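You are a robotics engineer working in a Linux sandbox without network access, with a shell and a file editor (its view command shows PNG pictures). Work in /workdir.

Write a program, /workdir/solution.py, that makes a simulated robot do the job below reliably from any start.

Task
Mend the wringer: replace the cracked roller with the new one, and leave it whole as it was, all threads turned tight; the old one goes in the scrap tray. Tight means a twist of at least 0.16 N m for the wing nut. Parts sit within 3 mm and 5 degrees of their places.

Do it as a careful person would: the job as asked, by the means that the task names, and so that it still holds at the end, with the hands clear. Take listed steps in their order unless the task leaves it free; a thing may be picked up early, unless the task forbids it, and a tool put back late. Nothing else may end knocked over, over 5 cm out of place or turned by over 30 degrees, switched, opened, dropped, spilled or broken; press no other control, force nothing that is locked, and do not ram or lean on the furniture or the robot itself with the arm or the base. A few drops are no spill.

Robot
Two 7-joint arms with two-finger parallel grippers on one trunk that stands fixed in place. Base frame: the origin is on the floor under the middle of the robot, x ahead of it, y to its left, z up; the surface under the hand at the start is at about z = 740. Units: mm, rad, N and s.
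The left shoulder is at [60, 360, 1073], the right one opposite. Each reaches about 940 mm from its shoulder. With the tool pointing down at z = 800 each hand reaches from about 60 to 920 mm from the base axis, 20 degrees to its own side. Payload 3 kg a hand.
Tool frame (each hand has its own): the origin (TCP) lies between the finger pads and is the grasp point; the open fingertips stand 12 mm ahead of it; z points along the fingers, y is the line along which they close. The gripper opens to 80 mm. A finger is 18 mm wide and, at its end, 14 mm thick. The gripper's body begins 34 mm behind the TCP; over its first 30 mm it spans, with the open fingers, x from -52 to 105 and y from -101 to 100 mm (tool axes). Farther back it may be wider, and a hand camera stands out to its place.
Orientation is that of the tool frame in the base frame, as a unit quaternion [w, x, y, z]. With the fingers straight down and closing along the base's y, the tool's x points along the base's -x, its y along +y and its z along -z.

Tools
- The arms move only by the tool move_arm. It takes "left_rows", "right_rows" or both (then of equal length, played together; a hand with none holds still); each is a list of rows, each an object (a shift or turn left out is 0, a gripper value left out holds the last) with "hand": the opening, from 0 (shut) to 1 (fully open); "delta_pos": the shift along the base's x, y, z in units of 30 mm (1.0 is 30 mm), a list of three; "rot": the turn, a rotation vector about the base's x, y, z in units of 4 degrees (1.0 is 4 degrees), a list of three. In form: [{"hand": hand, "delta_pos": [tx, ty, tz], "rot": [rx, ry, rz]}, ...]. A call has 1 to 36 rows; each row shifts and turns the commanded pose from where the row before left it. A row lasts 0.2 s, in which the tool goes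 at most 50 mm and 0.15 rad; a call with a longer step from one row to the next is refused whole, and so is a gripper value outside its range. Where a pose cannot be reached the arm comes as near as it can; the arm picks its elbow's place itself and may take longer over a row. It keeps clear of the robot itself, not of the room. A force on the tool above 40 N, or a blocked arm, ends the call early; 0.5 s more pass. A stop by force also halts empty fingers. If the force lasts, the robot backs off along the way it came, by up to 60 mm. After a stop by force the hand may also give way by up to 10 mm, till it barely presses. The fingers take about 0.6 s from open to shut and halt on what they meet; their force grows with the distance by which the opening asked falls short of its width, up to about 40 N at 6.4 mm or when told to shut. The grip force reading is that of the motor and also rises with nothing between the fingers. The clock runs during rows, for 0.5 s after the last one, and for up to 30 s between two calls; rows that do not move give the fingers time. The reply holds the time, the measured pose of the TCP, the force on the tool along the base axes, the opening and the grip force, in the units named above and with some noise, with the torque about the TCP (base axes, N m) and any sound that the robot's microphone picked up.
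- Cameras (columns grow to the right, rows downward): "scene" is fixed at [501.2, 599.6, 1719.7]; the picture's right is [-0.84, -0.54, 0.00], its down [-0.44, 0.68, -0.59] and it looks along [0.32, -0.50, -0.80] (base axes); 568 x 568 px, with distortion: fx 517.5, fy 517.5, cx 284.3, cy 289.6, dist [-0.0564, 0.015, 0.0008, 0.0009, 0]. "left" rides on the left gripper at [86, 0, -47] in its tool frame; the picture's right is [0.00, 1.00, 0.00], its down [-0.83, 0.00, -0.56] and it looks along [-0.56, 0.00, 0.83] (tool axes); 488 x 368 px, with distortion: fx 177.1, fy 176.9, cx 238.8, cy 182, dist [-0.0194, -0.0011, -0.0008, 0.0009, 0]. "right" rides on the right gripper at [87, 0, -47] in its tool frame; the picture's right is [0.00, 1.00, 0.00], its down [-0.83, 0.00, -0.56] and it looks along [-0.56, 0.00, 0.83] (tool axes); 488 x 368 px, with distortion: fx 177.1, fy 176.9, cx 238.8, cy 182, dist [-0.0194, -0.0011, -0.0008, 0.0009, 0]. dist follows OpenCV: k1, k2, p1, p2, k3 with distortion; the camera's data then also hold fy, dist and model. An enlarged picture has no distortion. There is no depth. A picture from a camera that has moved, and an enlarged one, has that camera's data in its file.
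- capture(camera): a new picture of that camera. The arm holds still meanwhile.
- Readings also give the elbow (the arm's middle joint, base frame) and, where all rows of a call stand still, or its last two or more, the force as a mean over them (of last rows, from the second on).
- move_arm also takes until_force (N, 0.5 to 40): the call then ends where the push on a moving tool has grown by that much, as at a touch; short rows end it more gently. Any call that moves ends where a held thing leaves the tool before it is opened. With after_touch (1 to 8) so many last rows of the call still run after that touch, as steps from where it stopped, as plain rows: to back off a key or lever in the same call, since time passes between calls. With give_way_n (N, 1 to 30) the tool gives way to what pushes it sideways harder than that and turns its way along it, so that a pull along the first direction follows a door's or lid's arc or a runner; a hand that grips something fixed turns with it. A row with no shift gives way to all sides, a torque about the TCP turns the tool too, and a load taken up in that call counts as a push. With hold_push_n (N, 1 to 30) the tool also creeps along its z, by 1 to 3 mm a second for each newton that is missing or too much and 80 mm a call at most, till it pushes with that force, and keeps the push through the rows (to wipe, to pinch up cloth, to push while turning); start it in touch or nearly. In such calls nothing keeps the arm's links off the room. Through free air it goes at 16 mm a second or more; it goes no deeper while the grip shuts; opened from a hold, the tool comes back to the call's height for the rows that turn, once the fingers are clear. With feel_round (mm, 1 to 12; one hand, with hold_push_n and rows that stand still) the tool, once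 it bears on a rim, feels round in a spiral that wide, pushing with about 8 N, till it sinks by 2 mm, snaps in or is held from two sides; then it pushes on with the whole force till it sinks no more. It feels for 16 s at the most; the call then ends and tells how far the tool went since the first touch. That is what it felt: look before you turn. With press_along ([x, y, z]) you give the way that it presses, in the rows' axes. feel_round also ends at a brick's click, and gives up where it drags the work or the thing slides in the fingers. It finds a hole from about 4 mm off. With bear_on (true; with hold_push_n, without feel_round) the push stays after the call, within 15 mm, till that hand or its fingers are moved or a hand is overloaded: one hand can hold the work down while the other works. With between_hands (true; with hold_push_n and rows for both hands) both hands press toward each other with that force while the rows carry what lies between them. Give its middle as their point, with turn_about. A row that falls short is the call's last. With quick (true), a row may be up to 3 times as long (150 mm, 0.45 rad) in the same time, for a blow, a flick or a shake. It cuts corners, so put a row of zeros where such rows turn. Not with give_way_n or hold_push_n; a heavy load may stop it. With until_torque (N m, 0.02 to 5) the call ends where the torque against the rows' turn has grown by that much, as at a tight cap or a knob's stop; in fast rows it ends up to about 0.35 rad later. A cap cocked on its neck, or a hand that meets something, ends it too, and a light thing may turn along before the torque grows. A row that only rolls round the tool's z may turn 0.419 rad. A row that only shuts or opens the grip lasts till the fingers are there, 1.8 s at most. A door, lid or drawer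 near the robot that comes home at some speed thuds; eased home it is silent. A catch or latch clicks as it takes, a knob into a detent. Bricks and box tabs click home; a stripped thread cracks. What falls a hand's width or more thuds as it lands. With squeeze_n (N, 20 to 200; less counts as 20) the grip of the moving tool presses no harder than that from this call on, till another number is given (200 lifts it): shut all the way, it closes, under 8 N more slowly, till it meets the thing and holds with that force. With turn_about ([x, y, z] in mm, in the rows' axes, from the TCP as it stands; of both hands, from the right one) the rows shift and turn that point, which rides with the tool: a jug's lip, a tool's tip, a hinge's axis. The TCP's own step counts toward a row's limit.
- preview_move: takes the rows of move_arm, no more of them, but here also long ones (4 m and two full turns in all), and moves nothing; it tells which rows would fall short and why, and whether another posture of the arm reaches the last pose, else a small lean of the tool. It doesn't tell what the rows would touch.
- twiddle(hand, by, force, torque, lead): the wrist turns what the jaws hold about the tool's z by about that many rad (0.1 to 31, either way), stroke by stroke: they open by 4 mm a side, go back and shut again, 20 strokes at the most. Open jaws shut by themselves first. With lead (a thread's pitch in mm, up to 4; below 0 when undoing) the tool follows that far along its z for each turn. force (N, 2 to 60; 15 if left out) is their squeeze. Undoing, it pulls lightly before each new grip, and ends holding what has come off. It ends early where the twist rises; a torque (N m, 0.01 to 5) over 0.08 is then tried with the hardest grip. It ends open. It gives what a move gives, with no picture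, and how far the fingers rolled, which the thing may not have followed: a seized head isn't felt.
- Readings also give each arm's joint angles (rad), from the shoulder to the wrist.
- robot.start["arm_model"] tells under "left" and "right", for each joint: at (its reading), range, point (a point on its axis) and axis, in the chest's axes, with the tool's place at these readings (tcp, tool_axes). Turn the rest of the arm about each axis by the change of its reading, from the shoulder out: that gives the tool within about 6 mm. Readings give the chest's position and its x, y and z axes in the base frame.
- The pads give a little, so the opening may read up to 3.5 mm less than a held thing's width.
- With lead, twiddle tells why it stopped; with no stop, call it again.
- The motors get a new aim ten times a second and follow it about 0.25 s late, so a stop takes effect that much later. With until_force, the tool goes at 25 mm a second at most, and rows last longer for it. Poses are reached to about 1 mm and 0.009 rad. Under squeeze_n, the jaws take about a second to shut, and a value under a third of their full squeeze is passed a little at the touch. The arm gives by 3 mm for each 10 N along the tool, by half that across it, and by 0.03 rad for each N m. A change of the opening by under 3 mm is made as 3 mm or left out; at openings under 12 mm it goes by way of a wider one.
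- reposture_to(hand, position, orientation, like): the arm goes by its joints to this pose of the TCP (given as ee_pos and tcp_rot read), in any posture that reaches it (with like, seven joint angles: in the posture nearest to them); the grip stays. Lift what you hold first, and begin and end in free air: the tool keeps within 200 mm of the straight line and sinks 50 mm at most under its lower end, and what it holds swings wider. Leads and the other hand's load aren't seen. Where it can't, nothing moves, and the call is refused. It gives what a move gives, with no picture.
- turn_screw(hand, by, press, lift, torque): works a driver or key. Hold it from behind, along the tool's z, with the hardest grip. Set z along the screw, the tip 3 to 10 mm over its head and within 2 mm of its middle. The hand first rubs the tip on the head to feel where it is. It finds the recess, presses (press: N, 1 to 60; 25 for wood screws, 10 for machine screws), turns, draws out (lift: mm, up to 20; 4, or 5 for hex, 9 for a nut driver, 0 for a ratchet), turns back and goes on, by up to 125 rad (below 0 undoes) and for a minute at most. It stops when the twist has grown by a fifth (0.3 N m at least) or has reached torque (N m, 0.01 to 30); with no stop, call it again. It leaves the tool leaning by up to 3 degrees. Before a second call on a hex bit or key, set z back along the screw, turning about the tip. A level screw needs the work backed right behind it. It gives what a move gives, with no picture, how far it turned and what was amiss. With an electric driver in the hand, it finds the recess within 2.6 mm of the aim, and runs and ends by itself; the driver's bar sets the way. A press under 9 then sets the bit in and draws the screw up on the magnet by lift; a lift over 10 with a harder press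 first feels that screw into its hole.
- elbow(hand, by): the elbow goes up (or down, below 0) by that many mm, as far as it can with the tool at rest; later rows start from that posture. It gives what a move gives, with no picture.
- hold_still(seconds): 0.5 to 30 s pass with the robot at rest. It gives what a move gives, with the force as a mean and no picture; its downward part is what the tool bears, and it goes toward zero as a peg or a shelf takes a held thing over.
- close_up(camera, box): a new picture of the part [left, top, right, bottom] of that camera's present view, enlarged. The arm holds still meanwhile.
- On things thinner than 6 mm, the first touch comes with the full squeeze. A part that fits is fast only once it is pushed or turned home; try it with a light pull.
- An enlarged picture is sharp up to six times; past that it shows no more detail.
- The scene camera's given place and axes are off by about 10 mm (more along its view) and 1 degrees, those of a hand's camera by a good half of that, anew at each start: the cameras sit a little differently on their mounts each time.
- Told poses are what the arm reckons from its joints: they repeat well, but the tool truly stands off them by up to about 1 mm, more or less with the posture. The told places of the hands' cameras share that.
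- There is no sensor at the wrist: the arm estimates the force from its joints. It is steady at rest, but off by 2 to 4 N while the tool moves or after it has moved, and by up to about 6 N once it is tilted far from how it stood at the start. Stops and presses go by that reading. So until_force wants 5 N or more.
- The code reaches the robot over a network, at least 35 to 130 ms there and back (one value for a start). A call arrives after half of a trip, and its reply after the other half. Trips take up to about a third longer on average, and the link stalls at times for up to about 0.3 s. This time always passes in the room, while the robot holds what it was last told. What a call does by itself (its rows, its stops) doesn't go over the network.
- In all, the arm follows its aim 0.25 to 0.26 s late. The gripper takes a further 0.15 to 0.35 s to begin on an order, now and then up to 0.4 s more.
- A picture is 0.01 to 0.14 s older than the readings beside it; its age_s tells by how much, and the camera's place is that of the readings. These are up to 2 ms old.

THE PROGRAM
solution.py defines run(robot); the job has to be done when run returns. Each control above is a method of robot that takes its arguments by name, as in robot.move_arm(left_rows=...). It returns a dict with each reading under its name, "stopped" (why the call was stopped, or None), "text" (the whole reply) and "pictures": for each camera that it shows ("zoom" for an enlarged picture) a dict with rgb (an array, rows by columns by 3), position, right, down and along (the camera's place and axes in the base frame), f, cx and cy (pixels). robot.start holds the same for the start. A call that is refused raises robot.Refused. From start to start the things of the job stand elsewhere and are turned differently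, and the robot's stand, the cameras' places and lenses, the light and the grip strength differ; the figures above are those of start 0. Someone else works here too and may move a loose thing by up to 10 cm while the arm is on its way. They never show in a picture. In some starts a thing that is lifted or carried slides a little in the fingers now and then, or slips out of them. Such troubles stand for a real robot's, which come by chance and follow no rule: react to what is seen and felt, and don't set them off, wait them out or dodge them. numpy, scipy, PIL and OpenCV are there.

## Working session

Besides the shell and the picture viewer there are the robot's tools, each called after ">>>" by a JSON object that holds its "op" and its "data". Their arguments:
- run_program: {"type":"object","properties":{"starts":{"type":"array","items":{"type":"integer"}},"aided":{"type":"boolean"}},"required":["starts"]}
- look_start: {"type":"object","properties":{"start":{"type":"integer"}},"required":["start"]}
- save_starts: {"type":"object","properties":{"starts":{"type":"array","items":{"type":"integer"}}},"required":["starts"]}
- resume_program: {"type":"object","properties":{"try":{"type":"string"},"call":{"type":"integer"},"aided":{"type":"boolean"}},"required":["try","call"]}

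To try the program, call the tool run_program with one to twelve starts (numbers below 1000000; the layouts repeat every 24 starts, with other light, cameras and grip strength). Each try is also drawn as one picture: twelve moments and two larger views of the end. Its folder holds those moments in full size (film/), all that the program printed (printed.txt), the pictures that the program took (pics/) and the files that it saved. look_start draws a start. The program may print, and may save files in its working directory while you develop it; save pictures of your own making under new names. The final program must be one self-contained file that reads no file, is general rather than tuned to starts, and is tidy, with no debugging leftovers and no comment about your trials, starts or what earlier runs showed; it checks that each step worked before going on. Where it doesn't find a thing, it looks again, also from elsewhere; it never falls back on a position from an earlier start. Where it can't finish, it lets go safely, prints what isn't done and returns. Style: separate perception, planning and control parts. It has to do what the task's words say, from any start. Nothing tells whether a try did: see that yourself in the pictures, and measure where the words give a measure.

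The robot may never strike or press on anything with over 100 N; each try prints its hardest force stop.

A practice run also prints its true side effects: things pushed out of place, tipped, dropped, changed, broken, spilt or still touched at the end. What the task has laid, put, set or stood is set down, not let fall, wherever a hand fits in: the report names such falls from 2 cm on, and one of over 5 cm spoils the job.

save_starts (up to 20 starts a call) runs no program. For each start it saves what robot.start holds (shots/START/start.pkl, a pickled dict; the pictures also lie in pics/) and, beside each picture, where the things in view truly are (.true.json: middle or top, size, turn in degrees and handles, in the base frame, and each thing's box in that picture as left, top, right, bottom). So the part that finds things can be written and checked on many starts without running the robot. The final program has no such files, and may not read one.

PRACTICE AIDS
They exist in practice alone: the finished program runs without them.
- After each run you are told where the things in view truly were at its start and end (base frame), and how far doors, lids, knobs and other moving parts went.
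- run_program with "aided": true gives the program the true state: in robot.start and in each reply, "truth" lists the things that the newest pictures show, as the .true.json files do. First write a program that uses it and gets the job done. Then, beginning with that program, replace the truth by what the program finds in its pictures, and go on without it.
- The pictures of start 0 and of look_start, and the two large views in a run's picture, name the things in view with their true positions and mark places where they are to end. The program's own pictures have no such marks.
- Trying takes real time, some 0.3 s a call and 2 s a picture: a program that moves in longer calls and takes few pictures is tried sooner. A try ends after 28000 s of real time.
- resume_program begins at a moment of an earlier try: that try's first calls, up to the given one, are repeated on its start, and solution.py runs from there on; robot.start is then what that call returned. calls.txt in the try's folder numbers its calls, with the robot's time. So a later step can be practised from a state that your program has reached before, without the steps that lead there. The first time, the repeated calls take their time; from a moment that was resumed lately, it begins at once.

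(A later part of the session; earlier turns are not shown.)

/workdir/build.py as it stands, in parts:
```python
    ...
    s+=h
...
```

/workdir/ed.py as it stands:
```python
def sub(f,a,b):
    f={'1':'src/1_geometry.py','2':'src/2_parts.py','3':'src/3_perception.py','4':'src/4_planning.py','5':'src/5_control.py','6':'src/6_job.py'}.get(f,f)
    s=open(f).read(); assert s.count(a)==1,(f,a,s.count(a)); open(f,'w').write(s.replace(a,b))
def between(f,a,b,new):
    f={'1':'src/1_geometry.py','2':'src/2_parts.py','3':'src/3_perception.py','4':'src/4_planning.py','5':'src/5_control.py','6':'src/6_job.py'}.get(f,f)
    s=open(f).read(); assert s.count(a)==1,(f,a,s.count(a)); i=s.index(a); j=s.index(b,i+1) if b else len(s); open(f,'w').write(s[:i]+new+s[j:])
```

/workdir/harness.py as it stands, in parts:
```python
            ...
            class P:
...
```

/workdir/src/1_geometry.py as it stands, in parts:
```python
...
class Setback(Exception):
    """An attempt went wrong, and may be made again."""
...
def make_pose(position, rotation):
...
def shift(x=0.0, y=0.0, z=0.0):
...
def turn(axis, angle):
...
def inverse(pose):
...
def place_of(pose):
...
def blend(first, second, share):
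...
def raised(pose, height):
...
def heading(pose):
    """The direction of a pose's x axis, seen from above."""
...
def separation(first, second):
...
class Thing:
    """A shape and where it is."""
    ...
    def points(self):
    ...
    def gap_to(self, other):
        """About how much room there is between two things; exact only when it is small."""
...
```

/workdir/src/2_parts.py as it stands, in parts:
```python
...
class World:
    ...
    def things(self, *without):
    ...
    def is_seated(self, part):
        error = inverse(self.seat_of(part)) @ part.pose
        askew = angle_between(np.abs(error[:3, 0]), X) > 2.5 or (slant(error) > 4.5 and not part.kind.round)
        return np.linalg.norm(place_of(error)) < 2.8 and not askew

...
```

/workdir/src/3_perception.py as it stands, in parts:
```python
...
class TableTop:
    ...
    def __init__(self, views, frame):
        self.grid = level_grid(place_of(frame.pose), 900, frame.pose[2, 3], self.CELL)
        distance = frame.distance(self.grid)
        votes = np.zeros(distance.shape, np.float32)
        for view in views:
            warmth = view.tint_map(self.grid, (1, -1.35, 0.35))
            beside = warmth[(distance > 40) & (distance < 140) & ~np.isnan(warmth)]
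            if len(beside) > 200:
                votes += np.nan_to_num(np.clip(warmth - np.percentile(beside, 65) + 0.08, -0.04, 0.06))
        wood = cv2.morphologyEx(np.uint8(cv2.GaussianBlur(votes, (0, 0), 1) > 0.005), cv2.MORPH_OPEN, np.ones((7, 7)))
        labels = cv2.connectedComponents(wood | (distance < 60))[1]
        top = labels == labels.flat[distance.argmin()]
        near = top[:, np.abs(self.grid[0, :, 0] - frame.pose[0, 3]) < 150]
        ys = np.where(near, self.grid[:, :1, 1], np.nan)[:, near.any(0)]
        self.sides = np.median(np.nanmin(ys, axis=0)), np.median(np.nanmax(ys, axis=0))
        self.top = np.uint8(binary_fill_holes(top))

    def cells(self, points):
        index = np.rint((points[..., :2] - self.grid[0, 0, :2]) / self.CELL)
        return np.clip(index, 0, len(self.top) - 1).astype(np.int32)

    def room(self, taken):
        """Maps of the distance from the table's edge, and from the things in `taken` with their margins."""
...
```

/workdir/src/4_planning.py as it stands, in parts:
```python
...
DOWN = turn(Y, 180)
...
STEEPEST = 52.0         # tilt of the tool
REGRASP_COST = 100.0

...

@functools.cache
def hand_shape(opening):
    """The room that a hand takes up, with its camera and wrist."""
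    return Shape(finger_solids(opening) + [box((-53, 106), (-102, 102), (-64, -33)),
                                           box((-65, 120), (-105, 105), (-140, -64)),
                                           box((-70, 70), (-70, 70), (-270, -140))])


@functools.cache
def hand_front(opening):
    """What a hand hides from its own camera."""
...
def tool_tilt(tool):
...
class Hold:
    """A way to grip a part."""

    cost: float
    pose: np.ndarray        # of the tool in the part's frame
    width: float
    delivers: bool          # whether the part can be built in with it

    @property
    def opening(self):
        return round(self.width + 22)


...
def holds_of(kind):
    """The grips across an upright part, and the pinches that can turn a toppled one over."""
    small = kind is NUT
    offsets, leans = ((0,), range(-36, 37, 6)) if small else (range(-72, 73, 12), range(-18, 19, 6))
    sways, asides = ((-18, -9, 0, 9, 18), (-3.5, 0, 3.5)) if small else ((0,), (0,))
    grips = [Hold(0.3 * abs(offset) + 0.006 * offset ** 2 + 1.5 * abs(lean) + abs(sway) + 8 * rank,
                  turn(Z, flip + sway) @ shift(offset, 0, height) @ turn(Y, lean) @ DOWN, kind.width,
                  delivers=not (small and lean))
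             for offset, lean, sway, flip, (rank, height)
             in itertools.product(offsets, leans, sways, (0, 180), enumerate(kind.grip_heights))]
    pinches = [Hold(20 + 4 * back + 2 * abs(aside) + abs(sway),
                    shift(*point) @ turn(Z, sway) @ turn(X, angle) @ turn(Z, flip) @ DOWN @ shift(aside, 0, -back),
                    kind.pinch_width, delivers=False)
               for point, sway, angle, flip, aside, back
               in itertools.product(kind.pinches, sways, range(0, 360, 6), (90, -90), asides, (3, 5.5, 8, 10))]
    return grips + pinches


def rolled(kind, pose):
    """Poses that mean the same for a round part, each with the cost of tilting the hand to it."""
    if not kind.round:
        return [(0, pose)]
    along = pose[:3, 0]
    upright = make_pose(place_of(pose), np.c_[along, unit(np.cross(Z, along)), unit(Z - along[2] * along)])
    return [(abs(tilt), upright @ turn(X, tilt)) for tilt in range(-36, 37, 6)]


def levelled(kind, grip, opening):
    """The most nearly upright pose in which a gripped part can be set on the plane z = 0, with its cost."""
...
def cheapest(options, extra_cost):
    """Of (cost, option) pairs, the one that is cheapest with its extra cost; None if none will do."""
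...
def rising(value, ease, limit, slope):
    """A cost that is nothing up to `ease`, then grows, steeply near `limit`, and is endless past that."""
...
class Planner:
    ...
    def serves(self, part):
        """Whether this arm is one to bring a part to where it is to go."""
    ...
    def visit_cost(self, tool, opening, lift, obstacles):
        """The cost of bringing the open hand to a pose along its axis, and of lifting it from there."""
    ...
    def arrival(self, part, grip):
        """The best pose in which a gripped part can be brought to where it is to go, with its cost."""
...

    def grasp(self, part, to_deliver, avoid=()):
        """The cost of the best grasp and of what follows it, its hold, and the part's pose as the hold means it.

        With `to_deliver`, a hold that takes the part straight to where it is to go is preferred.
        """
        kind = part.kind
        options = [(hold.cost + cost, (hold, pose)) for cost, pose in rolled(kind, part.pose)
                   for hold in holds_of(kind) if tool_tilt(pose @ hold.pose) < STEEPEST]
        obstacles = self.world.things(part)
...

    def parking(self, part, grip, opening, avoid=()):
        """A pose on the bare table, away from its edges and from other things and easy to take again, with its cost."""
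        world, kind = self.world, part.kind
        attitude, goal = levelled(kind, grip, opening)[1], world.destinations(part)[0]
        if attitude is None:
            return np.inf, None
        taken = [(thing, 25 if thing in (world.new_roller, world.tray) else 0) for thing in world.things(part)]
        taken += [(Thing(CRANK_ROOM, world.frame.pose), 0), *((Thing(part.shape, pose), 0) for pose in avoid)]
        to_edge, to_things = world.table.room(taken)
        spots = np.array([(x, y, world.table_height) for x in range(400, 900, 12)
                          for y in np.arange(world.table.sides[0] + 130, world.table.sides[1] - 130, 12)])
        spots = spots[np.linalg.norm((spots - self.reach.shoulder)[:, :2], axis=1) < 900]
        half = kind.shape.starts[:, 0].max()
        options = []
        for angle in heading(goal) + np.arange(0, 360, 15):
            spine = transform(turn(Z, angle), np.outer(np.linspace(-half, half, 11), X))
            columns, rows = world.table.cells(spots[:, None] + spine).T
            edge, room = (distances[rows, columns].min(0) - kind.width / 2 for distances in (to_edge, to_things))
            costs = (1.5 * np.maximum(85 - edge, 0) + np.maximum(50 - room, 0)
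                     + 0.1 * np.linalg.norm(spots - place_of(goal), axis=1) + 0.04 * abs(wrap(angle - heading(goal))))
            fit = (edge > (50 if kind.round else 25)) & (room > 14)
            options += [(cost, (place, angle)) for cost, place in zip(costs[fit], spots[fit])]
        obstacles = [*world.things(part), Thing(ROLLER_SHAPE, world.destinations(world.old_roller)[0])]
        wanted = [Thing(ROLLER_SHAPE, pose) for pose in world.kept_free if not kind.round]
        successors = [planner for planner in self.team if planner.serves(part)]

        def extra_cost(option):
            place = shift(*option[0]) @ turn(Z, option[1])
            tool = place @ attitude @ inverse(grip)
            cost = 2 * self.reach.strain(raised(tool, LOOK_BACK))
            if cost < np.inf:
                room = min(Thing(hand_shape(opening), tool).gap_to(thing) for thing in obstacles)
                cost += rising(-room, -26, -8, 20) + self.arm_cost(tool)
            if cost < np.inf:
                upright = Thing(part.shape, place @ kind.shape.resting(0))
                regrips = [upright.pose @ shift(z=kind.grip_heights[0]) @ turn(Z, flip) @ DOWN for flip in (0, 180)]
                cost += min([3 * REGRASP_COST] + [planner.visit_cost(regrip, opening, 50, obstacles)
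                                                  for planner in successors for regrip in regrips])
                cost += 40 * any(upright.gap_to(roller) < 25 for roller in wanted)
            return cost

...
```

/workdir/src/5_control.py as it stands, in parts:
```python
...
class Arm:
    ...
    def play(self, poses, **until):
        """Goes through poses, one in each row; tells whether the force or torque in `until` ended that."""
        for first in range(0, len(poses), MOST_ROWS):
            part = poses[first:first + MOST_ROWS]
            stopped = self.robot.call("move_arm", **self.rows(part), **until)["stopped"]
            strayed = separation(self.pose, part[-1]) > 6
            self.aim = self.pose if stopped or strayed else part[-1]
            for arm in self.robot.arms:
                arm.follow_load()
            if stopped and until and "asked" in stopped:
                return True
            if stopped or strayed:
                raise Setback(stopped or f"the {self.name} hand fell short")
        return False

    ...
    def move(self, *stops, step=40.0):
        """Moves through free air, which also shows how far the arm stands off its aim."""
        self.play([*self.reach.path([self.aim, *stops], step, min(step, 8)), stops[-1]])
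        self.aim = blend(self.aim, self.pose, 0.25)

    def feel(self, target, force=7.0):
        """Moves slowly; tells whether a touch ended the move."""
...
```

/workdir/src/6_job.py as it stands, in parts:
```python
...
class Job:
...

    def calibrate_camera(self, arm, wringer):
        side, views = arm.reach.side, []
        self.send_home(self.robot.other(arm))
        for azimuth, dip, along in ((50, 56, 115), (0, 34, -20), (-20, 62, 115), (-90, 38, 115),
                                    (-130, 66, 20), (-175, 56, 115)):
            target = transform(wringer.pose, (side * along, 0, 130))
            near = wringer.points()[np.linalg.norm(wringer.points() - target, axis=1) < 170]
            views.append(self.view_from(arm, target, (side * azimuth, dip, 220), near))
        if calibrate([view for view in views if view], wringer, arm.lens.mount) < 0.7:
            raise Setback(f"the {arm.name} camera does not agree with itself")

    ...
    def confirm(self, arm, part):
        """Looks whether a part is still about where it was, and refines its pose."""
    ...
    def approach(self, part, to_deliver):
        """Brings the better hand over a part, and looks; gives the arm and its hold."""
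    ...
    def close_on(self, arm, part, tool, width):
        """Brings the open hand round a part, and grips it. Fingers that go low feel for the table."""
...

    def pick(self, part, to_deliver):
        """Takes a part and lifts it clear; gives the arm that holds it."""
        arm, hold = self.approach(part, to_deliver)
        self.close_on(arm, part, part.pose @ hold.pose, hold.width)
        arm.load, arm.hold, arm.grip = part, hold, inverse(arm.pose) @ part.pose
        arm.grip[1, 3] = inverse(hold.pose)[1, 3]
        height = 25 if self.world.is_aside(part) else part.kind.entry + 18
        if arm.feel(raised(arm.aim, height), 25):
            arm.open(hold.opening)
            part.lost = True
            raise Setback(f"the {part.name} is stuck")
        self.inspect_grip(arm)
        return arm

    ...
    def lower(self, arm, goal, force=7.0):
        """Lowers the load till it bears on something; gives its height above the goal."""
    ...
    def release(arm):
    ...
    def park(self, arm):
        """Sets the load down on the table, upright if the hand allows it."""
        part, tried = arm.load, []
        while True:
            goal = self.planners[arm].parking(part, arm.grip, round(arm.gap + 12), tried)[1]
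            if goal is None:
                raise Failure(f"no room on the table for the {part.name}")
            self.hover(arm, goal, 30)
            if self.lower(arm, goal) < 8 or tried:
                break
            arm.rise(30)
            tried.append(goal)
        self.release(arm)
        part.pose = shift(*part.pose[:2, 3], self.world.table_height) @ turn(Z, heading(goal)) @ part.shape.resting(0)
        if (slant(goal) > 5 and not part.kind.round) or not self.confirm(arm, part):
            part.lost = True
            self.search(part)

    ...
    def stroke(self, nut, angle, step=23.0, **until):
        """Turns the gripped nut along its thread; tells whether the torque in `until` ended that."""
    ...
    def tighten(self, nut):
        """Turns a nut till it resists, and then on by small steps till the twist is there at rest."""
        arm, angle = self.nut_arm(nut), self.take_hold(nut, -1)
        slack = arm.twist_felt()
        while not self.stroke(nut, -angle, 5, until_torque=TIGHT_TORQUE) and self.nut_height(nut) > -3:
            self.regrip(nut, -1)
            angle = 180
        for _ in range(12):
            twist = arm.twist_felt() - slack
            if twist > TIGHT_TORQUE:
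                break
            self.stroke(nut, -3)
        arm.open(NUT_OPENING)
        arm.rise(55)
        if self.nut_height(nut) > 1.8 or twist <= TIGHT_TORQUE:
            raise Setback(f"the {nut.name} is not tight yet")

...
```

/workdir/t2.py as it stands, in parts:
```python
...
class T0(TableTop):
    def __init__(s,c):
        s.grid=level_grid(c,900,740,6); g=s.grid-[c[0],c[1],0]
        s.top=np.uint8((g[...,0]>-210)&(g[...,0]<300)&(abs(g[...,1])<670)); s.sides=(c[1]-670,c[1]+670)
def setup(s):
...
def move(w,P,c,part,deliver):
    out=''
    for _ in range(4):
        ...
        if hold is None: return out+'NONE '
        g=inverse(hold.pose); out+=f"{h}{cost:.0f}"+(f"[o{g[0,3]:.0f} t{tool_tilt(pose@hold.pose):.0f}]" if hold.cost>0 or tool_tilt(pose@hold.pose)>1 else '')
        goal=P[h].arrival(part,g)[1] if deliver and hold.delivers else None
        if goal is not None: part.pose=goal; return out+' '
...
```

```bash
cd /workdir && cat > /tmp/e1.py <<'EOF'
from ed import *
sub('4','''    delivers: bool          # whether the part can be built in with it
''','''    delivers: bool          # whether the part can be built in with it
    lifts: bool = True      # whether it is near enough to the middle to carry the part level
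''')
sub('4','range(-72, 73, 12)','range(-84, 85, 12)')
sub('4','''delivers=not (small and lean))''','''delivers=not (small and lean), lifts=abs(offset) < 40)''')
between('4','''    def grasp(self, part''','''    def parking(self''','''    def regrip_cost(self, part, pose, obstacles):
        """The cost of taking an upright part by its middle, for an arm that can bring it on."""
        tools = [pose @ shift(z=part.kind.grip_heights[0]) @ turn(Z, flip) @ DOWN for flip in (0, 180)]
        return min([np.inf] + [planner.visit_cost(tool, part.kind.width + 22, 50, obstacles)
                               for planner in self.team if planner.serves(part) for tool in tools])

    def clear_slides(self, part):
        """The shifts along the table that take a part to where its middle can be gripped, with their costs."""
        world, obstacles = self.world, self.world.things(part)
        start = make_pose(place_of(part.pose), turn(Z, heading(part.pose))[:3, :3])
        leeways = [min(part.gap_to(thing) - 1, 3) for thing in obstacles]
        to_edge, slides = world.table.room([])[0], []
        for along, aside in itertools.product(range(-160, 161, 20), range(-80, 81, 20)):
            way = start[:3, :3] @ (along, aside, 0)
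            column, row = world.table.cells(place_of(start) + way)
            cost = 0.2 * np.linalg.norm(way) + rising(-to_edge[row, column], -120, -75, 20)
            passes = [Thing(part.shape, shift(*share * way) @ part.pose) for share in (0.25, 0.5, 0.75, 1)]
            if cost < np.inf and all(each.gap_to(thing) > leeway for each in passes
                                     for thing, leeway in zip(obstacles, leeways)):
                slides.append((cost + self.regrip_cost(part, shift(*way) @ start, obstacles), way))
        return [(cost, way) for cost, way in slides if cost < np.inf]

    def slide(self, part, tool, opening, slides):
        """The best of those shifts for a hand that grips the part at `tool`, with its cost."""
        obstacles = self.world.things(part)
        return cheapest(slides, lambda way: sum(self.visit_cost(shift(*share * way) @ tool, opening, 0, obstacles)
                                                for share in (1 / 3, 2 / 3, 1)) / 3)

    def grasp(self, part, to_deliver, avoid=()):
        """The cost of the best grasp and of what follows it, its hold, and the part's pose as the hold means it.

        With `to_deliver`, a hold that takes the part straight to where it is to go is preferred.
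        """
        kind, obstacles = part.kind, self.world.things(part)
        options = [(hold.cost + cost + REGRASP_COST * (not hold.lifts), (hold, pose))
                   for cost, pose in rolled(kind, part.pose)
                   for hold in holds_of(kind) if tool_tilt(pose @ hold.pose) < STEEPEST]
        slides = functools.cache(self.clear_slides)

        @functools.cache
        def carrying_cost(hold):
            grip = inverse(hold.pose)
            cost = levelled(kind, grip, hold.opening)[0]
            if not to_deliver:
                return cost
            return min(cost + REGRASP_COST, self.arrival(part, grip)[0] if hold.delivers else np.inf)

        def extra_cost(option):
            hold, pose = option
            tool = pose @ hold.pose
            cost = self.visit_cost(tool, hold.opening, kind.entry + 20, obstacles)
            if cost == np.inf or not fits_round(kind, hold):
                return np.inf
            cost += 20 * sum(separation(tool, other) < 20 for other in avoid)
            return cost + (carrying_cost(hold) if hold.lifts else self.slide(part, tool, hold.opening, slides(part))[0])

        cost, option = cheapest(options, extra_cost)
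        hold, pose = option or (None, None)
        if hold and hold.lifts and (not to_deliver or carrying_cost(hold) >= REGRASP_COST):
            cost += min(0.5 * self.parking(part, inverse(hold.pose), hold.opening)[0], 1000)
        return cost, hold, pose

''')
sub('4','''def rolled(kind, pose):''','''@functools.cache
def fits_round(kind, hold):
    """Whether the open hand keeps off the part in a hold."""
    part = Thing(kind.shape, np.eye(4))
    fingers, hand = hand_front(round(hold.width + 6)), hand_shape(hold.opening)
    return Thing(fingers, hold.pose).gap_to(part) >= 1 and Thing(hand, hold.pose).gap_to(part) >= 2


def rolled(kind, pose):''')
sub('4','''        successors = [planner for planner in self.team if planner.serves(part)]
''','')
between('4','''                regrips = [upright.pose''','''                cost += 40 * any''','''                cost += min(self.regrip_cost(part, upright.pose, obstacles), 3 * REGRASP_COST)
''')
between('6','''    def pick(self, part''','''        arm.load, arm.hold, arm.grip = part, hold''','''    def slide_clear(self, arm, part, hold):
        """Slides a part along the table by its end, to where its middle can be gripped."""
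        planner = self.planners[arm]
        way = planner.slide(part, part.pose @ hold.pose, hold.opening, planner.clear_slides(part))[1]
        if way is not None:
            start, part.lost = place_of(arm.pose), True
            arm.feel(shift(*way) @ raised(arm.aim, 1.5), 12)
            part.pose = shift(*(place_of(arm.pose) - start)[:2]) @ part.pose
        self.release(arm)
        self.confirm(arm, part)

    def pick(self, part, to_deliver):
        """Takes a part and lifts it clear; gives the arm that holds it."""
        for _ in range(3):
            arm, hold = self.approach(part, to_deliver)
            self.close_on(arm, part, part.pose @ hold.pose, hold.width)
            if hold.lifts:
                break
            self.slide_clear(arm, part, hold)
        else:
            raise Setback(f"the {part.name} does not come clear")
''')
sub('6',"if self.lower(arm, goal) < 8 or tried:","if self.lower(arm, goal) < 8 or len(tried) > 1:")
sub('6',"self.stroke(nut, -3)","self.stroke(nut, -2)")
sub('6',"for _ in range(12):\n            twist","for _ in range(20):\n            twist")
sub('5',"blend(self.aim, self.pose, 0.25)","blend(self.aim, self.pose, 0.4)")
sub('5',"separation(self.pose, part[-1]) > 6","separation(self.pose, part[-1]) > 9")
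sub('2','''        return np.linalg.norm(place_of(error)) < 2.8 and not askew''','''        return np.linalg.norm(place_of(error) * (0.5, 1, 1)) < 2.8 and not askew''')
sub('t2.py','''        goal=P[h].arrival''','''        if not hold.lifts:
            way=P[h].slide(part,pose@hold.pose,hold.opening,P[h].clear_slides(part))[1]; part.pose=shift(*way)@part.pose; out+=f"~{way[:2].round()}"; continue
        goal=P[h].arrival''')
EOF
python3 /tmp/e1.py;  (timeout 570 python3 t2.py 3 17 > /tmp/a.txt &  timeout 570 python3 t2.py 14 21 4 > /tmp/b.txt; wait); cat /tmp/a.txt /tmp/b.txt
```

```text
3 K[ 16. 480.] l20(-116,324,90) r20(-104,-228,75) r27(52,-480,15) r35(-68,-312,90) | l293[o12 t0](64,480,165)l289(76,480,165)l289(76,480,165)l289(76,480,165)LOOP l220[o-83 t6]~[-98. -17.]l17[o-12 t6] r0 r0 l0 r0  95s
17 K[ 16. 480.] l23(-116,384,90) r25(40,-456,90) r50(28,-540,15) r41(-152,0,90) | r4[o12 t0] l153[o-36 t0](28,480,-0)l23[o12 t0] r0 r0 l0 r0  50s
14 K[ 16. 480.] l23(-116,384,90) r25(-116,-456,90) r30(52,-504,15) r59(-164,-36,90) | r4[o12 t0] l169[o-72 t0]~[-10.  79.]l26[o12 t0] r0 r0 l0 r0  48s
21 K[ 16. 480.] l20(-116,312,90) r27(40,-504,90) r58(-152,-96,90) r48(76,-444,15) | r4[o12 t0] l222[o-68 t18]~[-93. -37.]r17[o-12 t6] r1 r0 l0 r0  68s
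4 K[ 14. 480.] l21(-106,216,135) r22(-106,-216,60) r54[o-11 t6](38,-480,15) l67[o1 t6](-154,0,90) | r74[o24 t19] l41[o12 t0] l22[o1 t6] r26[o-11 t6] l0 r0  62s/workdir/src/3_perception.py:306: RuntimeWarning: overflow encountered in multiply
  return [self.CELL * cv2.distanceTransform(area, cv2.DIST_L2, 5) for area in (self.top, free)]
/workdir/src/3_perception.py:306: RuntimeWarning: overflow encountered in multiply
  return [self.CELL * cv2.distanceTransform(area, cv2.DIST_L2, 5) for area in (self.top, free)]
```

```bash
cd /workdir && cat > /tmp/e1.py <<'EOF'
from ed import *
sub('4','REGRASP_COST = 100.0','REGRASP_COST = 200.0')
sub('4','3 * REGRASP_COST','2 * REGRASP_COST')
sub('4','lifts=abs(offset) < 40','lifts=abs(offset) < 30')
sub('3','''        self.top = np.uint8(binary_fill_holes(top))
''','''        self.to_edge = self.CELL * cv2.distanceTransform(np.uint8(binary_fill_holes(top)), cv2.DIST_L2, 5)
''')
between('3','''        return np.clip(index, 0, len(self.top)''','''def calibrate''','''        return np.clip(index, 0, len(self.grid) - 1).astype(np.int32)

    def room(self, taken):
        """A map of the distance from the things in `taken`, each with its margin."""
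        free = np.ones(self.to_edge.shape, np.uint8)
        for thing, margin in taken:
            outline = cv2.convexHull(self.cells(thing.points()))
            cv2.fillConvexPoly(free, outline, 0)
            cv2.polylines(free, [outline], True, 0, int(2 * margin / self.CELL) + 1)
        return self.CELL * cv2.distanceTransform(free, cv2.DIST_L2, 5)


''')
sub('4',"        to_edge, slides = world.table.room([])[0], []\n","        slides = []\n")
sub('4',"rising(-to_edge[row, column]","rising(-world.table.to_edge[row, column]")
sub('4',"to_edge, to_things = world.table.room(taken)","maps = world.table.to_edge, world.table.room(taken)")
sub('4',"for distances in (to_edge, to_things))","for distances in maps)")
sub('t2.py',"s.top=np.uint8((g[...,0]>-210)&(g[...,0]<300)&(abs(g[...,1])<670));","s.to_edge=6*cv2.distanceTransform(np.uint8((g[...,0]>-210)&(g[...,0]<300)&(abs(g[...,1])<670)),cv2.DIST_L2,5);")
EOF
python3 /tmp/e1.py;  (timeout 570 python3 t2.py 3 17 > /tmp/a.txt &  timeout 570 python3 t2.py 14 4 > /tmp/b.txt; wait); cat /tmp/a.txt /tmp/b.txt; python3 build.py
```

```text
3 K[ 16. 480.] l20(-116,324,90) r20(-104,-228,75) r27(52,-480,15) r35(-68,-312,90) | r117[o24 t8] l320[o-83 t6]~[-98. -17.]l17[o-12 t6] r0 r0 l0 r0  55s
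17 K[ 16. 480.] l23(-116,384,90) r25(40,-456,90) r50(28,-540,15) r41(-152,0,90) | r4[o12 t0] l237[o-36 t0]~[-42. -15.]r19[o-12 t6] r0 r0 l0 r0  46s
14 K[ 16. 480.] l23(-116,384,90) r25(-116,-456,90) r30(52,-504,15) r59(-164,-36,90) | r4[o12 t0] l269[o-72 t0]~[-10.  79.]l26[o12 t0] r0 r0 l0 r0  46s
4 K[ 14. 480.] l21(-106,216,135) r22(-106,-216,60) r54[o-11 t6](38,-480,15) l67[o1 t6](-154,0,90) | r74[o24 t19] l41[o12 t0] l22[o1 t6] r26[o-11 t6] l0 r0  51s
1873 lines
```

>>> {"op": "run_program", "data": {"starts": [51,62,41,69,25,24,29,30,31,32,33,36], "aided": true}}

```text
start 51: the program ran to its end; ended at 1067 s after 554 calls; force stops 0; side effects: none; picture: runs/022_start51/film.png
truly, at the start (base frame, mm): new roller middle [701.0, 194.0, 762.0], turned 10.0 degrees; bearing yoke middle [720.0, 0.0, 875.0], turned -90.0 degrees; pressure bar middle [720.0, 0.0, 906.0], turned -90.0 degrees; wing nut middle [720.0, 134.0, 926.0], turned -90.0 degrees; wing nut middle [720.0, -134.0, 926.0], turned -90.0 degrees; cracked roller middle [720.0, 0.0, 844.0], turned -90.0 degrees; scrap top [860.0, -235.0, 744.0], turned 30.0 degrees
truly, at the end (base frame, mm): new roller middle [721.0, 0.0, 844.0], turned -90.0 degrees; bearing yoke middle [720.0, -1.0, 874.0], turned -90.0 degrees; pressure bar middle [720.0, 1.0, 905.0], turned -90.0 degrees; wing nut middle [720.0, 134.0, 926.0], turned 34.0 degrees; wing nut middle [720.0, -134.0, 926.0], turned 162.0 degrees; cracked roller middle [858.0, -233.0, 766.0], turned 31.0 degrees
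truly, parts that move: wringer crank turns from 0 (shut) to 360 (open) degrees: 0 at the start, -0.3 to 0 on the way, -0.2 at the end
The wringer is mended.

start 62: the program ran to its end; ended at 1008 s after 574 calls; force stops 0; side effects: none; picture: runs/022_start62/film.png
truly, at the start (base frame, mm): new roller middle [638.0, 41.0, 762.0], turned 97.0 degrees; bearing yoke middle [720.0, -100.0, 875.0], turned -90.0 degrees; pressure bar middle [720.0, -100.0, 906.0], turned -90.0 degrees; wing nut middle [720.0, 34.0, 926.0], turned -90.0 degrees; wing nut middle [720.0, -234.0, 926.0], turned -90.0 degrees; cracked roller middle [720.0, -100.0, 844.0], turned -90.0 degrees; scrap top [688.0, -405.0, 744.0], turned -16.0 degrees; scrap tray middle [688.0, -405.0, 752.0], turned -16.0 degrees
truly, at the end (base frame, mm): new roller middle [721.0, -101.0, 844.0], turned 90.0 degrees; bearing yoke middle [720.0, -100.0, 874.0], turned -90.0 degrees; pressure bar middle [719.0, -100.0, 905.0], turned -90.0 degrees; wing nut middle [720.0, 34.0, 926.0], turned 23.0 degrees; wing nut middle [720.0, -234.0, 926.0], turned 141.0 degrees; cracked roller middle [692.0, -405.0, 766.0], turned 163.0 degrees; scrap top [688.0, -405.0, 744.0], turned -16.0 degrees; scrap tray middle [688.0, -405.0, 752.0], turned -16.0 degrees; wringer crank middle [720.0, -118.0, 797.0], turned to -0.4 degrees (shut 0.0, open 360.0)
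truly, parts that move: wringer crank turns from 0 (shut) to 360 (open) degrees: 0 at the start, -0.6 to 0 on the way, -0.4 at the end
The wringer is mended.

start 41: the program ran to its end; ended at 1077 s after 598 calls; force stops 0; side effects: none; picture: runs/022_start41/film.png
truly, at the start (base frame, mm): new roller middle [670.0, 128.0, 762.0], turned -7.0 degrees; bearing yoke middle [720.0, -100.0, 875.0], turned -90.0 degrees; pressure bar middle [720.0, -100.0, 906.0], turned -90.0 degrees; wing nut middle [720.0, 34.0, 926.0], turned -90.0 degrees; wing nut middle [720.0, -234.0, 926.0], turned -90.0 degrees; cracked roller middle [720.0, -100.0, 844.0], turned -90.0 degrees; scrap top [712.0, -394.0, 744.0], turned 8.0 degrees; wringer crank middle [720.0, -118.0, 797.0], turned to 0.0 degrees (shut 0.0, open 360.0)
truly, at the end (base frame, mm): new roller middle [720.0, -100.0, 844.0], turned 90.0 degrees; bearing yoke middle [719.0, -99.0, 875.0], turned -90.0 degrees; pressure bar middle [720.0, -99.0, 906.0], turned -90.0 degrees; wing nut middle [720.0, 34.0, 926.0], turned 15.0 degrees; wing nut middle [720.0, -234.0, 926.0], turned 146.0 degrees; cracked roller middle [709.0, -394.0, 766.0], turned -172.0 degrees; scrap top [713.0, -394.0, 744.0], turned 8.0 degrees; scrap tray middle [713.0, -394.0, 752.0], turned 8.0 degrees; wringer crank middle [720.0, -118.0, 797.0], turned to 0.0 degrees (shut 0.0, open 360.0)
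truly, parts that move: wringer crank turns from 0 (shut) to 360 (open) degrees: 0 at the start, -0.1 to 0 on the way, 0 at the end
Setback (fit the new roller): stopped in row 4 (right hand): the held thing left the tool; the commanded pose is now the measured one.
Setback (backing off): the new roller slipped out of the fingers.
Setback (screw on the left wing nut): the left wing nut slipped out of the fingers.
The wringer is mended.

start 69: the program ran to its end; ended at 990 s after 556 calls; force stops 0; side effects: none; picture: runs/022_start69/film.png
truly, at the start (base frame, mm): new roller middle [684.0, 89.0, 762.0], turned 22.0 degrees; bearing yoke middle [720.0, -100.0, 875.0], turned -90.0 degrees; pressure bar middle [720.0, -100.0, 906.0], turned -90.0 degrees; wing nut middle [720.0, 34.0, 926.0], turned -90.0 degrees; wing nut middle [720.0, -234.0, 926.0], turned -90.0 degrees; cracked roller middle [720.0, -100.0, 844.0], turned -90.0 degrees; scrap top [753.0, -436.0, 744.0], turned 10.0 degrees; wringer crank middle [720.0, -118.0, 797.0], turned to 0.0 degrees (shut 0.0, open 360.0)
truly, at the end (base frame, mm): new roller middle [721.0, -100.0, 844.0], turned 90.0 degrees; bearing yoke middle [720.0, -99.0, 874.0], turned -90.0 degrees; pressure bar middle [720.0, -99.0, 905.0], turned -90.0 degrees; wing nut middle [720.0, 34.0, 926.0], turned 26.0 degrees; wing nut middle [720.0, -234.0, 926.0], turned 155.0 degrees; cracked roller middle [761.0, -434.0, 766.0], turned -171.0 degrees; scrap top [753.0, -436.0, 744.0], turned 10.0 degrees; scrap tray middle [753.0, -436.0, 752.0], turned 10.0 degrees; wringer crank middle [720.0, -118.0, 797.0], turned to -0.5 degrees (shut 0.0, open 360.0)
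truly, parts that move: wringer crank turns from 0 (shut) to 360 (open) degrees: 0 at the start, -0.5 to 0 on the way, -0.5 at the end
The wringer is mended.

start 25: the program ran to its end; ended at 1030 s after 580 calls; force stops 0; side effects: none; picture: runs/022_start25/film.png
truly, at the start (base frame, mm): new roller middle [595.0, 209.0, 762.0], turned 73.0 degrees; bearing yoke middle [720.0, 0.0, 875.0], turned -90.0 degrees; pressure bar middle [720.0, 0.0, 906.0], turned -90.0 degrees; wing nut middle [720.0, 134.0, 926.0], turned -90.0 degrees; wing nut middle [720.0, -134.0, 926.0], turned -90.0 degrees; cracked roller middle [720.0, 0.0, 844.0], turned -90.0 degrees; scrap top [790.0, -268.0, 744.0], turned 19.0 degrees
truly, at the end (base frame, mm): new roller middle [719.0, -1.0, 844.0], turned 90.0 degrees; bearing yoke middle [720.0, 0.0, 875.0], turned -90.0 degrees; pressure bar middle [721.0, 0.0, 906.0], turned -90.0 degrees; wing nut middle [720.0, 134.0, 926.0], turned -145.0 degrees; wing nut middle [720.0, -134.0, 926.0], turned 170.0 degrees; cracked roller middle [791.0, -266.0, 766.0], turned -162.0 degrees; scrap top [790.0, -268.0, 744.0], turned 19.0 degrees; scrap tray middle [790.0, -268.0, 752.0], turned 19.0 degrees
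truly, parts that move: wringer crank turns from 0 (shut) to 360 (open) degrees: 0 at the start, -0.1 to 0 on the way, -0.1 at the end
Setback (screw on the left wing nut): the left wing nut slipped out of the fingers.
The wringer is mended.

start 24: the program ran to its end; ended at 1018 s after 561 calls; force stops 0; side effects: none; picture: runs/022_start24/film.png
truly, at the start (base frame, mm): new roller middle [678.0, 302.0, 766.0], turned -142.0 degrees; bearing yoke middle [770.0, 0.0, 875.0], turned -90.0 degrees; pressure bar middle [770.0, 0.0, 906.0], turned -90.0 degrees; wing nut middle [770.0, 134.0, 926.0], turned -90.0 degrees; wing nut middle [770.0, -134.0, 926.0], turned -90.0 degrees; cracked roller middle [770.0, 0.0, 844.0], turned -90.0 degrees; scrap top [835.0, -327.0, 744.0], turned 9.0 degrees
truly, at the end (base frame, mm): new roller middle [770.0, -1.0, 844.0], turned 90.0 degrees; bearing yoke middle [770.0, 0.0, 875.0], turned -90.0 degrees; pressure bar middle [770.0, 1.0, 906.0], turned -90.0 degrees; wing nut middle [770.0, 134.0, 926.0], turned -42.0 degrees; wing nut middle [770.0, -134.0, 926.0], turned -130.0 degrees; cracked roller middle [835.0, -331.0, 766.0], turned 9.0 degrees; scrap top [835.0, -327.0, 744.0], turned 9.0 degrees; scrap tray middle [835.0, -327.0, 752.0], turned 9.0 degrees
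truly, parts that move: wringer crank turns from 0 (shut) to 360 (open) degrees: 0 at the start, 0 to 0.1 on the way, 0 at the end
Setback (screw on the left wing nut): the thread of the left wing nut did not catch.
The wringer is mended.

start 29: the program ran to its end; ended at 1030 s after 553 calls; force stops 0; side effects: none; picture: runs/022_start29/film.png
truly, at the start (base frame, mm): new roller middle [820.0, 344.0, 770.0], turned -23.0 degrees; bearing yoke middle [720.0, 50.0, 875.0], turned -90.0 degrees; pressure bar middle [720.0, 50.0, 906.0], turned -90.0 degrees; wing nut middle [720.0, 184.0, 926.0], turned -90.0 degrees; wing nut middle [720.0, -84.0, 926.0], turned -90.0 degrees; cracked roller middle [720.0, 50.0, 844.0], turned -90.0 degrees; scrap top [781.0, -323.0, 744.0], turned 6.0 degrees
truly, at the end (base frame, mm): new roller middle [720.0, 49.0, 844.0], turned -90.0 degrees; bearing yoke middle [720.0, 50.0, 875.0], turned -90.0 degrees; pressure bar middle [719.0, 50.0, 906.0], turned -90.0 degrees; wing nut middle [720.0, 184.0, 926.0], turned 44.0 degrees; wing nut middle [720.0, -84.0, 926.0], turned -14.0 degrees; cracked roller middle [783.0, -321.0, 766.0], turned -174.0 degrees; scrap top [782.0, -323.0, 744.0], turned 6.0 degrees; scrap tray middle [782.0, -323.0, 752.0], turned 6.0 degrees
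truly, parts that move: wringer crank turns from 0 (shut) to 360 (open) degrees: 0 at the start, -0.1 to 0.1 on the way, 0.1 at the end
The wringer is mended.

start 30: the program ran to its end; ended at 1000 s after 561 calls; force stops 0; side effects: none; picture: runs/022_start30/film.png
truly, at the start (base frame, mm): new roller middle [737.0, 338.0, 770.0], turned 8.0 degrees; bearing yoke middle [770.0, 50.0, 875.0], turned -90.0 degrees; pressure bar middle [770.0, 50.0, 906.0], turned -90.0 degrees; wing nut middle [770.0, 184.0, 926.0], turned -90.0 degrees; wing nut middle [770.0, -84.0, 926.0], turned -90.0 degrees; cracked roller middle [770.0, 50.0, 844.0], turned -90.0 degrees; scrap top [815.0, -291.0, 744.0], turned -5.0 degrees
truly, at the end (base frame, mm): new roller middle [771.0, 50.0, 844.0], turned -90.0 degrees; bearing yoke middle [770.0, 49.0, 875.0], turned -90.0 degrees; pressure bar middle [771.0, 50.0, 906.0], turned -90.0 degrees; wing nut middle [770.0, 184.0, 926.0], turned 39.0 degrees; wing nut middle [770.0, -84.0, 926.0], turned -17.0 degrees; cracked roller middle [813.0, -292.0, 766.0], turned -5.0 degrees; scrap top [815.0, -291.0, 744.0], turned -5.0 degrees; scrap tray middle [815.0, -291.0, 752.0], turned -5.0 degrees
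truly, parts that move: wringer crank turns from 0 (shut) to 360 (open) degrees: 0 at the start, -0.1 to 0 on the way, -0.1 at the end
Setback (tighten the right wing nut): the right wing nut is not seen on its stud.
The wringer is mended.

start 31: the program ran to its end; ended at 951 s after 549 calls; force stops 0; side effects: none; picture: runs/022_start31/film.png
truly, at the start (base frame, mm): new roller middle [635.0, 178.0, 762.0], turned 161.0 degrees; bearing yoke middle [720.0, -50.0, 875.0], turned -90.0 degrees; pressure bar middle [720.0, -50.0, 906.0], turned -90.0 degrees; wing nut middle [720.0, 84.0, 926.0], turned -90.0 degrees; wing nut middle [720.0, -184.0, 926.0], turned -90.0 degrees; cracked roller middle [720.0, -50.0, 844.0], turned -90.0 degrees; scrap top [833.0, -382.0, 744.0], turned 14.0 degrees
truly, at the end (base frame, mm): new roller middle [721.0, -51.0, 844.0], turned 90.0 degrees; bearing yoke middle [719.0, -49.0, 875.0], turned -90.0 degrees; pressure bar middle [720.0, -49.0, 906.0], turned -90.0 degrees; wing nut middle [720.0, 84.0, 926.0], turned 29.0 degrees; wing nut middle [720.0, -184.0, 926.0], turned 159.0 degrees; cracked roller middle [834.0, -385.0, 766.0], turned 13.0 degrees; scrap tray middle [834.0, -382.0, 752.0], turned 14.0 degrees
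truly, parts that move: wringer crank turns from 0 (shut) to 360 (open) degrees: 0 at the start, 0 to 0.1 on the way, 0.1 at the end
The wringer is mended.

start 32: the program ran to its end; ended at 505 s after 305 calls; force stops 0; side effects: wr old is still touched; picture: runs/022_start32/film.png
truly, at the start (base frame, mm): new roller middle [838.0, 200.0, 762.0], turned 1.0 degrees; bearing yoke middle [720.0, 0.0, 875.0], turned -90.0 degrees; pressure bar middle [720.0, 0.0, 906.0], turned -90.0 degrees; wing nut middle [720.0, 134.0, 926.0], turned -90.0 degrees; wing nut middle [720.0, -134.0, 926.0], turned -90.0 degrees; cracked roller middle [720.0, 0.0, 844.0], turned -90.0 degrees; scrap top [689.0, -325.0, 744.0], turned 11.0 degrees; wringer crank middle [720.0, -18.0, 797.0], turned to 0.0 degrees (shut 0.0, open 360.0)
truly, at the end (base frame, mm): new roller middle [838.0, 200.0, 762.0], turned 1.0 degrees; bearing yoke middle [570.0, -46.0, 763.0], turned -90.0 degrees; pressure bar middle [776.0, 486.0, 748.0], turned -15.0 degrees; wing nut middle [614.0, 428.0, 751.0], turned -92.0 degrees; wing nut middle [783.0, -511.0, 751.0], turned -90.0 degrees; cracked roller middle [731.0, -463.0, 791.0], turned -170.0 degrees; scrap top [689.0, -325.0, 744.0], turned 11.0 degrees; scrap tray middle [689.0, -325.0, 752.0], turned 11.0 degrees; wringer crank middle [720.0, -18.0, 797.0], turned to -0.3 degrees (shut 0.0, open 360.0)
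truly, parts that move: wringer crank turns from 0 (shut) to 360 (open) degrees: 0 at the start, -0.3 to 0 on the way, -0.3 at the end
Setback (put the cracked roller in the scrap tray): the cracked roller came down on the tray's rim.
Setback (put the cracked roller in the scrap tray): the cracked roller came down on the tray's rim.
Setback (put the cracked roller in the scrap tray): the cracked roller came down on the tray's rim.
Setback (put the cracked roller in the scrap tray): the cracked roller came down on the tray's rim.
Setback (put the cracked roller in the scrap tray): the cracked roller came down on the tray's rim.
Setback (put the cracked roller in the scrap tray): the cracked roller came down on the tray's rim.
The right hand could not withdraw: no room on the table for the cracked roller.
Stopped: could not put the cracked roller in the scrap tray. Not done: put the cracked roller in the scrap tray; fit the new roller; fit the bearing yoke; fit the pressure bar; screw on the left wing

start 33: the program ran to its end; ended at 1036 s after 556 calls; force stops 0; side effects: none; picture: runs/022_start33/film.png
truly, at the start (base frame, mm): new roller middle [711.0, 282.0, 770.0], turned 21.0 degrees; bearing yoke middle [720.0, -50.0, 875.0], turned -90.0 degrees; pressure bar middle [720.0, -50.0, 906.0], turned -90.0 degrees; wing nut middle [720.0, 84.0, 926.0], turned -90.0 degrees; wing nut middle [720.0, -184.0, 926.0], turned -90.0 degrees; cracked roller middle [720.0, -50.0, 844.0], turned -90.0 degrees; scrap top [837.0, -385.0, 744.0], turned -1.0 degrees; wringer crank middle [720.0, -68.0, 797.0], turned to 0.0 degrees (shut 0.0, open 360.0)
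truly, at the end (base frame, mm): new roller middle [719.0, -51.0, 844.0], turned -90.0 degrees; bearing yoke middle [720.0, -50.0, 874.0], turned -90.0 degrees; pressure bar middle [721.0, -49.0, 905.0], turned -90.0 degrees; wing nut middle [720.0, 84.0, 926.0], turned 30.0 degrees; wing nut middle [720.0, -184.0, 926.0], turned 155.0 degrees; cracked roller middle [833.0, -385.0, 766.0], turned -1.0 degrees; scrap top [838.0, -385.0, 744.0], turned -1.0 degrees; scrap tray middle [838.0, -385.0, 752.0], turned -1.0 degrees
truly, parts that move: wringer crank turns from 0 (shut) to 360 (open) degrees: 0 at the start, -2.7 to 0 on the way, -2.7 at the end
Setback (put the cracked roller in the scrap tray): stopped in row 11 (right hand): the held thing left the tool; the commanded pose is now the measured one.
Setback (backing off): the cracked roller slipped out of the fingers.
The wringer is mended.

start 36: the program ran to its end; ended at 994 s after 551 calls; force stops 0; side effects: none; picture: runs/022_start36/film.png
truly, at the start (base frame, mm): new roller middle [850.0, 290.0, 770.0], turned -81.0 degrees; bearing yoke middle [770.0, 50.0, 875.0], turned -90.0 degrees; pressure bar middle [770.0, 50.0, 906.0], turned -90.0 degrees; wing nut middle [770.0, 184.0, 926.0], turned -90.0 degrees; wing nut middle [770.0, -84.0, 926.0], turned -90.0 degrees; cracked roller middle [770.0, 50.0, 844.0], turned -90.0 degrees; scrap top [853.0, -316.0, 744.0], turned -5.0 degrees
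truly, at the end (base frame, mm): new roller middle [771.0, 49.0, 844.0], turned -90.0 degrees; bearing yoke middle [770.0, 50.0, 875.0], turned -90.0 degrees; pressure bar middle [769.0, 50.0, 906.0], turned -90.0 degrees; wing nut middle [770.0, 184.0, 926.0], turned 75.0 degrees; wing nut middle [770.0, -84.0, 926.0], turned -16.0 degrees; cracked roller middle [853.0, -314.0, 766.0], turned -5.0 degrees; scrap top [853.0, -316.0, 744.0], turned -5.0 degrees
truly, parts that move: wringer crank turns from 0 (shut) to 360 (open) degrees: 0 at the start, -0.1 to 0 on the way, -0 at the end
The wringer is mended.
```

```bash
cd /workdir; grep -h " tray " runs/022_start32/log.txt | cut -c1-170 | head -8; python3 lg.py 022_start32 5 5 | cut -c1-200 | sed -n 9,24p; echo 41; python3 lg.py 022_start41 6 6 | cut -c1-200 | grep -B4 -A10 "Setback (fit"; echo 33; python3 lg.py 022_start33 5 5 | cut -c1-200 | grep -B4 -A10 "Setback (put"
```

```text
  fit19 fit_spotted tray q=0.37 [1191.0 265.1 740.2|134.5 p-3.7 r0.5] from [1021.2 345.2 739.5|103.9 p0.0 r0.0] n3 0.3s
  fit20 fit_spotted tray q=0.91 [691.0 -321.8 739.2|10.5 p-0.9 r-0.4] from [692.3 -322.5 739.5|11.5 p0.0 r0.0] n3 0.3s
  fit21 fit_spotted tray q=0.49 [1126.3 254.8 741.3|25.9 p-0.6 r-0.8] from [609.0 -47.5 739.5|103.9 p0.0 r0.0] n3 0.3s
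  fit22 fit_spotted tray q=0.82 [685.2 -328.1 740.3|10.9 p1.1 r-0.9] from [692.8 -320.2 739.5|11.5 p0.0 r0.0] n3 0.4s
STEP 5 put the cracked roller in the scrap tray call 240 t=398.2
  fit46 scrap tray q=0.70 [687.4 -321.3 739.9|10.8 p-0.4 r0.7] from [691.0 -321.8 739.2|10.5 p-0.9 r-0.4] n1 0.1s
  fit48 scrap tray q=0.66 [687.7 -321.6 740.0|10.6 p-0.2 r0.8] from [687.4 -321.3 739.9|10.8 p-0.4 r0.7] n1 0.1s
  fit50 scrap tray q=0.65 [687.8 -321.8 740.1|10.4 p-0.1 r0.9] from [687.7 -321.6 740.0|10.6 p-0.2 r0.8] n1 0.1s
 .248 t421 r n8 [720.3 -5.1 854.5] y90.3 F[0.9 -0.2 -1.7] Tz0.16 g66.4 j7=-0.96
 .249 t423 r n1 [720. -5. 854.5] y90.4 F[-1.3 2.5 -1.6] Tz0.13 g43.7 j7=-0.97
 .250 t427 r n20 [720.1 -5.6 929.9] y90.4 F[-1.1 -1.1 -7. ] Tz0.04 g43.7 j7=-0.98
 fit45 inspect_grip roller q=0.37 [721.3 -5.3 930.2|90.2 p-8.1 r-0.0] from [720.5 -5.4 928.6|90.4 p-2.1 r-0.0] n5 0.2s
 .253 t433 r n26 [664.1 -493. 889.6] y10.7 F[-0.9 2. -7. ] Tz0.08 g43.1 j7=-0.45
 fit46 scrap tray q=0.70 [687.4 -321.3 739.9|10.8 p-0.4 r0.7] from [691.0 -321.8 739.2|10.5 p-0.9 r-0.4] n1 0.1s
 .255 t436 r n11 [688.4 -321.3 807.4] y10.7 F[0.1 0.6 -5.7] Tz-0.19 g43.1 j7=-0.15
 fit47 inspect_grip roller q=0.44 [686.6 -321.1 801.3|10.7 p-4.9 r-0.2] from [687.9 -321.6 806.2|10.7 p-0.2 r-0.2] n5 0.2s
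 .257 t438 r n2 [688.3 -321.4 807.5] y10.7 F[0. 0.8 -5.7] Tz-0.18 g43.1 j7=-0.15
 .258 t440 r n13 [688.6 -321.8 778.8] y10.7 F[-0.8 -1.6 -3.6] Tz0.20 g43.1 j7=-0.17 STOP10 force; the commanded pose now lies on the row's line, as far along as
Setback (put the cracked roller in the scrap tray): the cracked roller came down on the tray's rim.
 .259 t441 l n1 [560.2 399.4 1089.7] y-0.0 F[0.3 1.3 2.3] Tz-0.21 g54.0 j7=-0.08
 .260 t443 r n4 [687.8 -321.3 808.5] y10.8 F[1.4 1.1 -5.6] Tz0.07 g43.1 j7=-0.17
 .262 t446 r n11 [661.7 -493.8 891.6] y11.0 F[1.9 1.6 -4.4] Tz0.16 g43.1 j7=-0.45
 fit48 scrap tray q=0.66 [687.7 -321.6 740.0|10.6 p-0.2 r0.8] from [687.4 -321.3 739.9|10.8 p-0.4 r0.7] n1 0.1s
 .264 t449 r n11 [688.1 -322.7 807. ] y10.9 F[-0.9 -0.4 -5.5] Tz0.01 g43.1 j7=-0.17
41
 .276 t489 r n1 [615. 112.6 764.1] y-6.9 F[0. 0.9 2.6] Tz-0.01 g43.7 j7=0.84
 .277 t491 r n7 [615. 112.1 788.8] y-6.9 F[-0.2 0.9 -5.4] Tz0.08 g43.7 j7=0.84
 fit52 inspect_grip roller q=0.94 [626.7 110.5 788.0|173.2 p-0.3 r0.1] from [626.9 111.2 787.7|173.0 p0.5 r0.1] n5 0.6s
 .279 t494 r n23 [614.8 111.8 882.3] y-7.0 F[0.9 1.6 0.4] Tz0.06 g11.0 j7=0.84 STOP4 the held thing left the tool
Setback (fit the new roller): STOP4 the held thing left the tool.
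 .280 t495 r n4 [614.8 111.9 912.5] y-7.0 F[-0.1 0.4 -1.6] Tz-0.03 g0.0 j7=0.84
Setback (backing off): the new roller slipped out of the fingers.
 .281 t499 r n17 [560.3 -400.4 1090.9] y0.2 F[-0.8 1.4 0.2] Tz-0.14 g0.0 j7=-0.07
 .283 t502 l n11 [547.2 116.8 985.3] y-0.3 F[0.5 0.3 -1.7] Tz0.12 g55.5 j7=0.46
 fit53 sightings roller q=0.83 [624.2 113.6 765.4|172.1 p-0.5 r-0.2] from [618.7 106.4 761.6|158.8 p0.0 r0.0] n1 0.1s
 fit54 sightings roller q=0.32 [527.4 -202.3 760.8|94.3 p1.9 r-0.2] from [530.7 -193.6 761.6|93.9 p0.0 r0.0] n1 0.1s
 fit55 sightings roller q=0.49 [560.6 122.2 766.6|-8.0 p1.6 r0.1] from [570.7 122.4 761.6|7.2 p0.0 r0.0] n1 0.1s
 .289 t506 l n13 [604.9 190.2 961. ] y-70.2 F[-0.4 0.5 0. ] Tz0.18 g55.5 j7=-0.81
 fit56 verify roller q=0.89 [625.2 113.6 762.1|172.1 p0.4 r7.6] from [624.2 113.6 765.4|172.1 p-0.5 r-0.2] n1 0.1s
 .291 t512 l n13 [559.4 400.3 1089.3] y-0.1 F[-0.2 0.1 -1.3] Tz0.02 g55.5 j7=-0.08
33
 .236 t404 r n4 [719.5 -41.2 879. ] y90.2 F[0.2 1.5 0.3] Tz-0.01 g66.1 j7=-0.98
 .237 t406 r n8 [719.8 -41.3 846.8] y90.2 F[2.3 1.2 1.7] Tz-0.04 g66.1 j7=-0.97
 .238 t408 r n1 [719.7 -41.3 847. ] y90.0 F[2.3 2.4 1.6] Tz0.04 g43.4 j7=-0.97
 .239 t410 r n20 [720.3 -40.4 887.2] y90.2 F[0.1 0.6 1.3] Tz-0.10 g25.5 j7=-0.98 STOP11 the held thing left the tool
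Setback (put the cracked roller in the scrap tray): STOP11 the held thing left the tool.
 .240 t412 l n1 [559.5 399.2 1089.9] y-0.1 F[1.1 1.4 -1.2] Tz-0.02 g54.2 j7=-0.08
 .241 t413 r n4 [719.7 -40.1 917.3] y90.0 F[0.4 0. 2. ] Tz-0.12 g0.0 j7=-0.98
Setback (backing off): the cracked roller slipped out of the fingers.
 .243 t417 r n17 [646. -45.6 982. ] y-0.5 F[1.9 -1. 1.1] Tz-0.10 g0.0 j7=0.50
 fit44 sightings roller q=0.17 [1080.4 -400.2 763.2|14.2 p0.8 r-0.0] from [1079.7 -399.3 762.7|14.4 p0.0 r0.0] n1 0.1s
 fit45 sightings roller q=0.27 [776.5 -413.4 764.1|138.3 p-2.4 r0.1] from [779.7 -411.3 762.7|129.9 p0.0 r0.0] n1 0.1s
 fit46 sightings roller q=0.20 [867.0 -417.5 762.6|132.6 p0.7 r-0.2] from [867.7 -407.3 762.7|137.2 p0.0 r0.0] n1 0.1s
 fit48 sightings roller q=0.91 [721.7 -50.1 844.8|91.1 p1.0 r-0.1] from [720.4 -51.0 844.7|90.0 p-0.1 r-0.1] n1 0.1s
 .250 t422 r n13 [691.4 -115.6 1037.4] y69.6 F[2.8 2.2 1.2] Tz-0.16 g0.0 j7=-0.75
 fit49 verify roller q=0.90 [720.7 -49.9 846.2|90.2 p-0.6 r1.5] from [721.7 -50.1 844.8|91.1 p1.0 r-0.1] n1 0.1s
```

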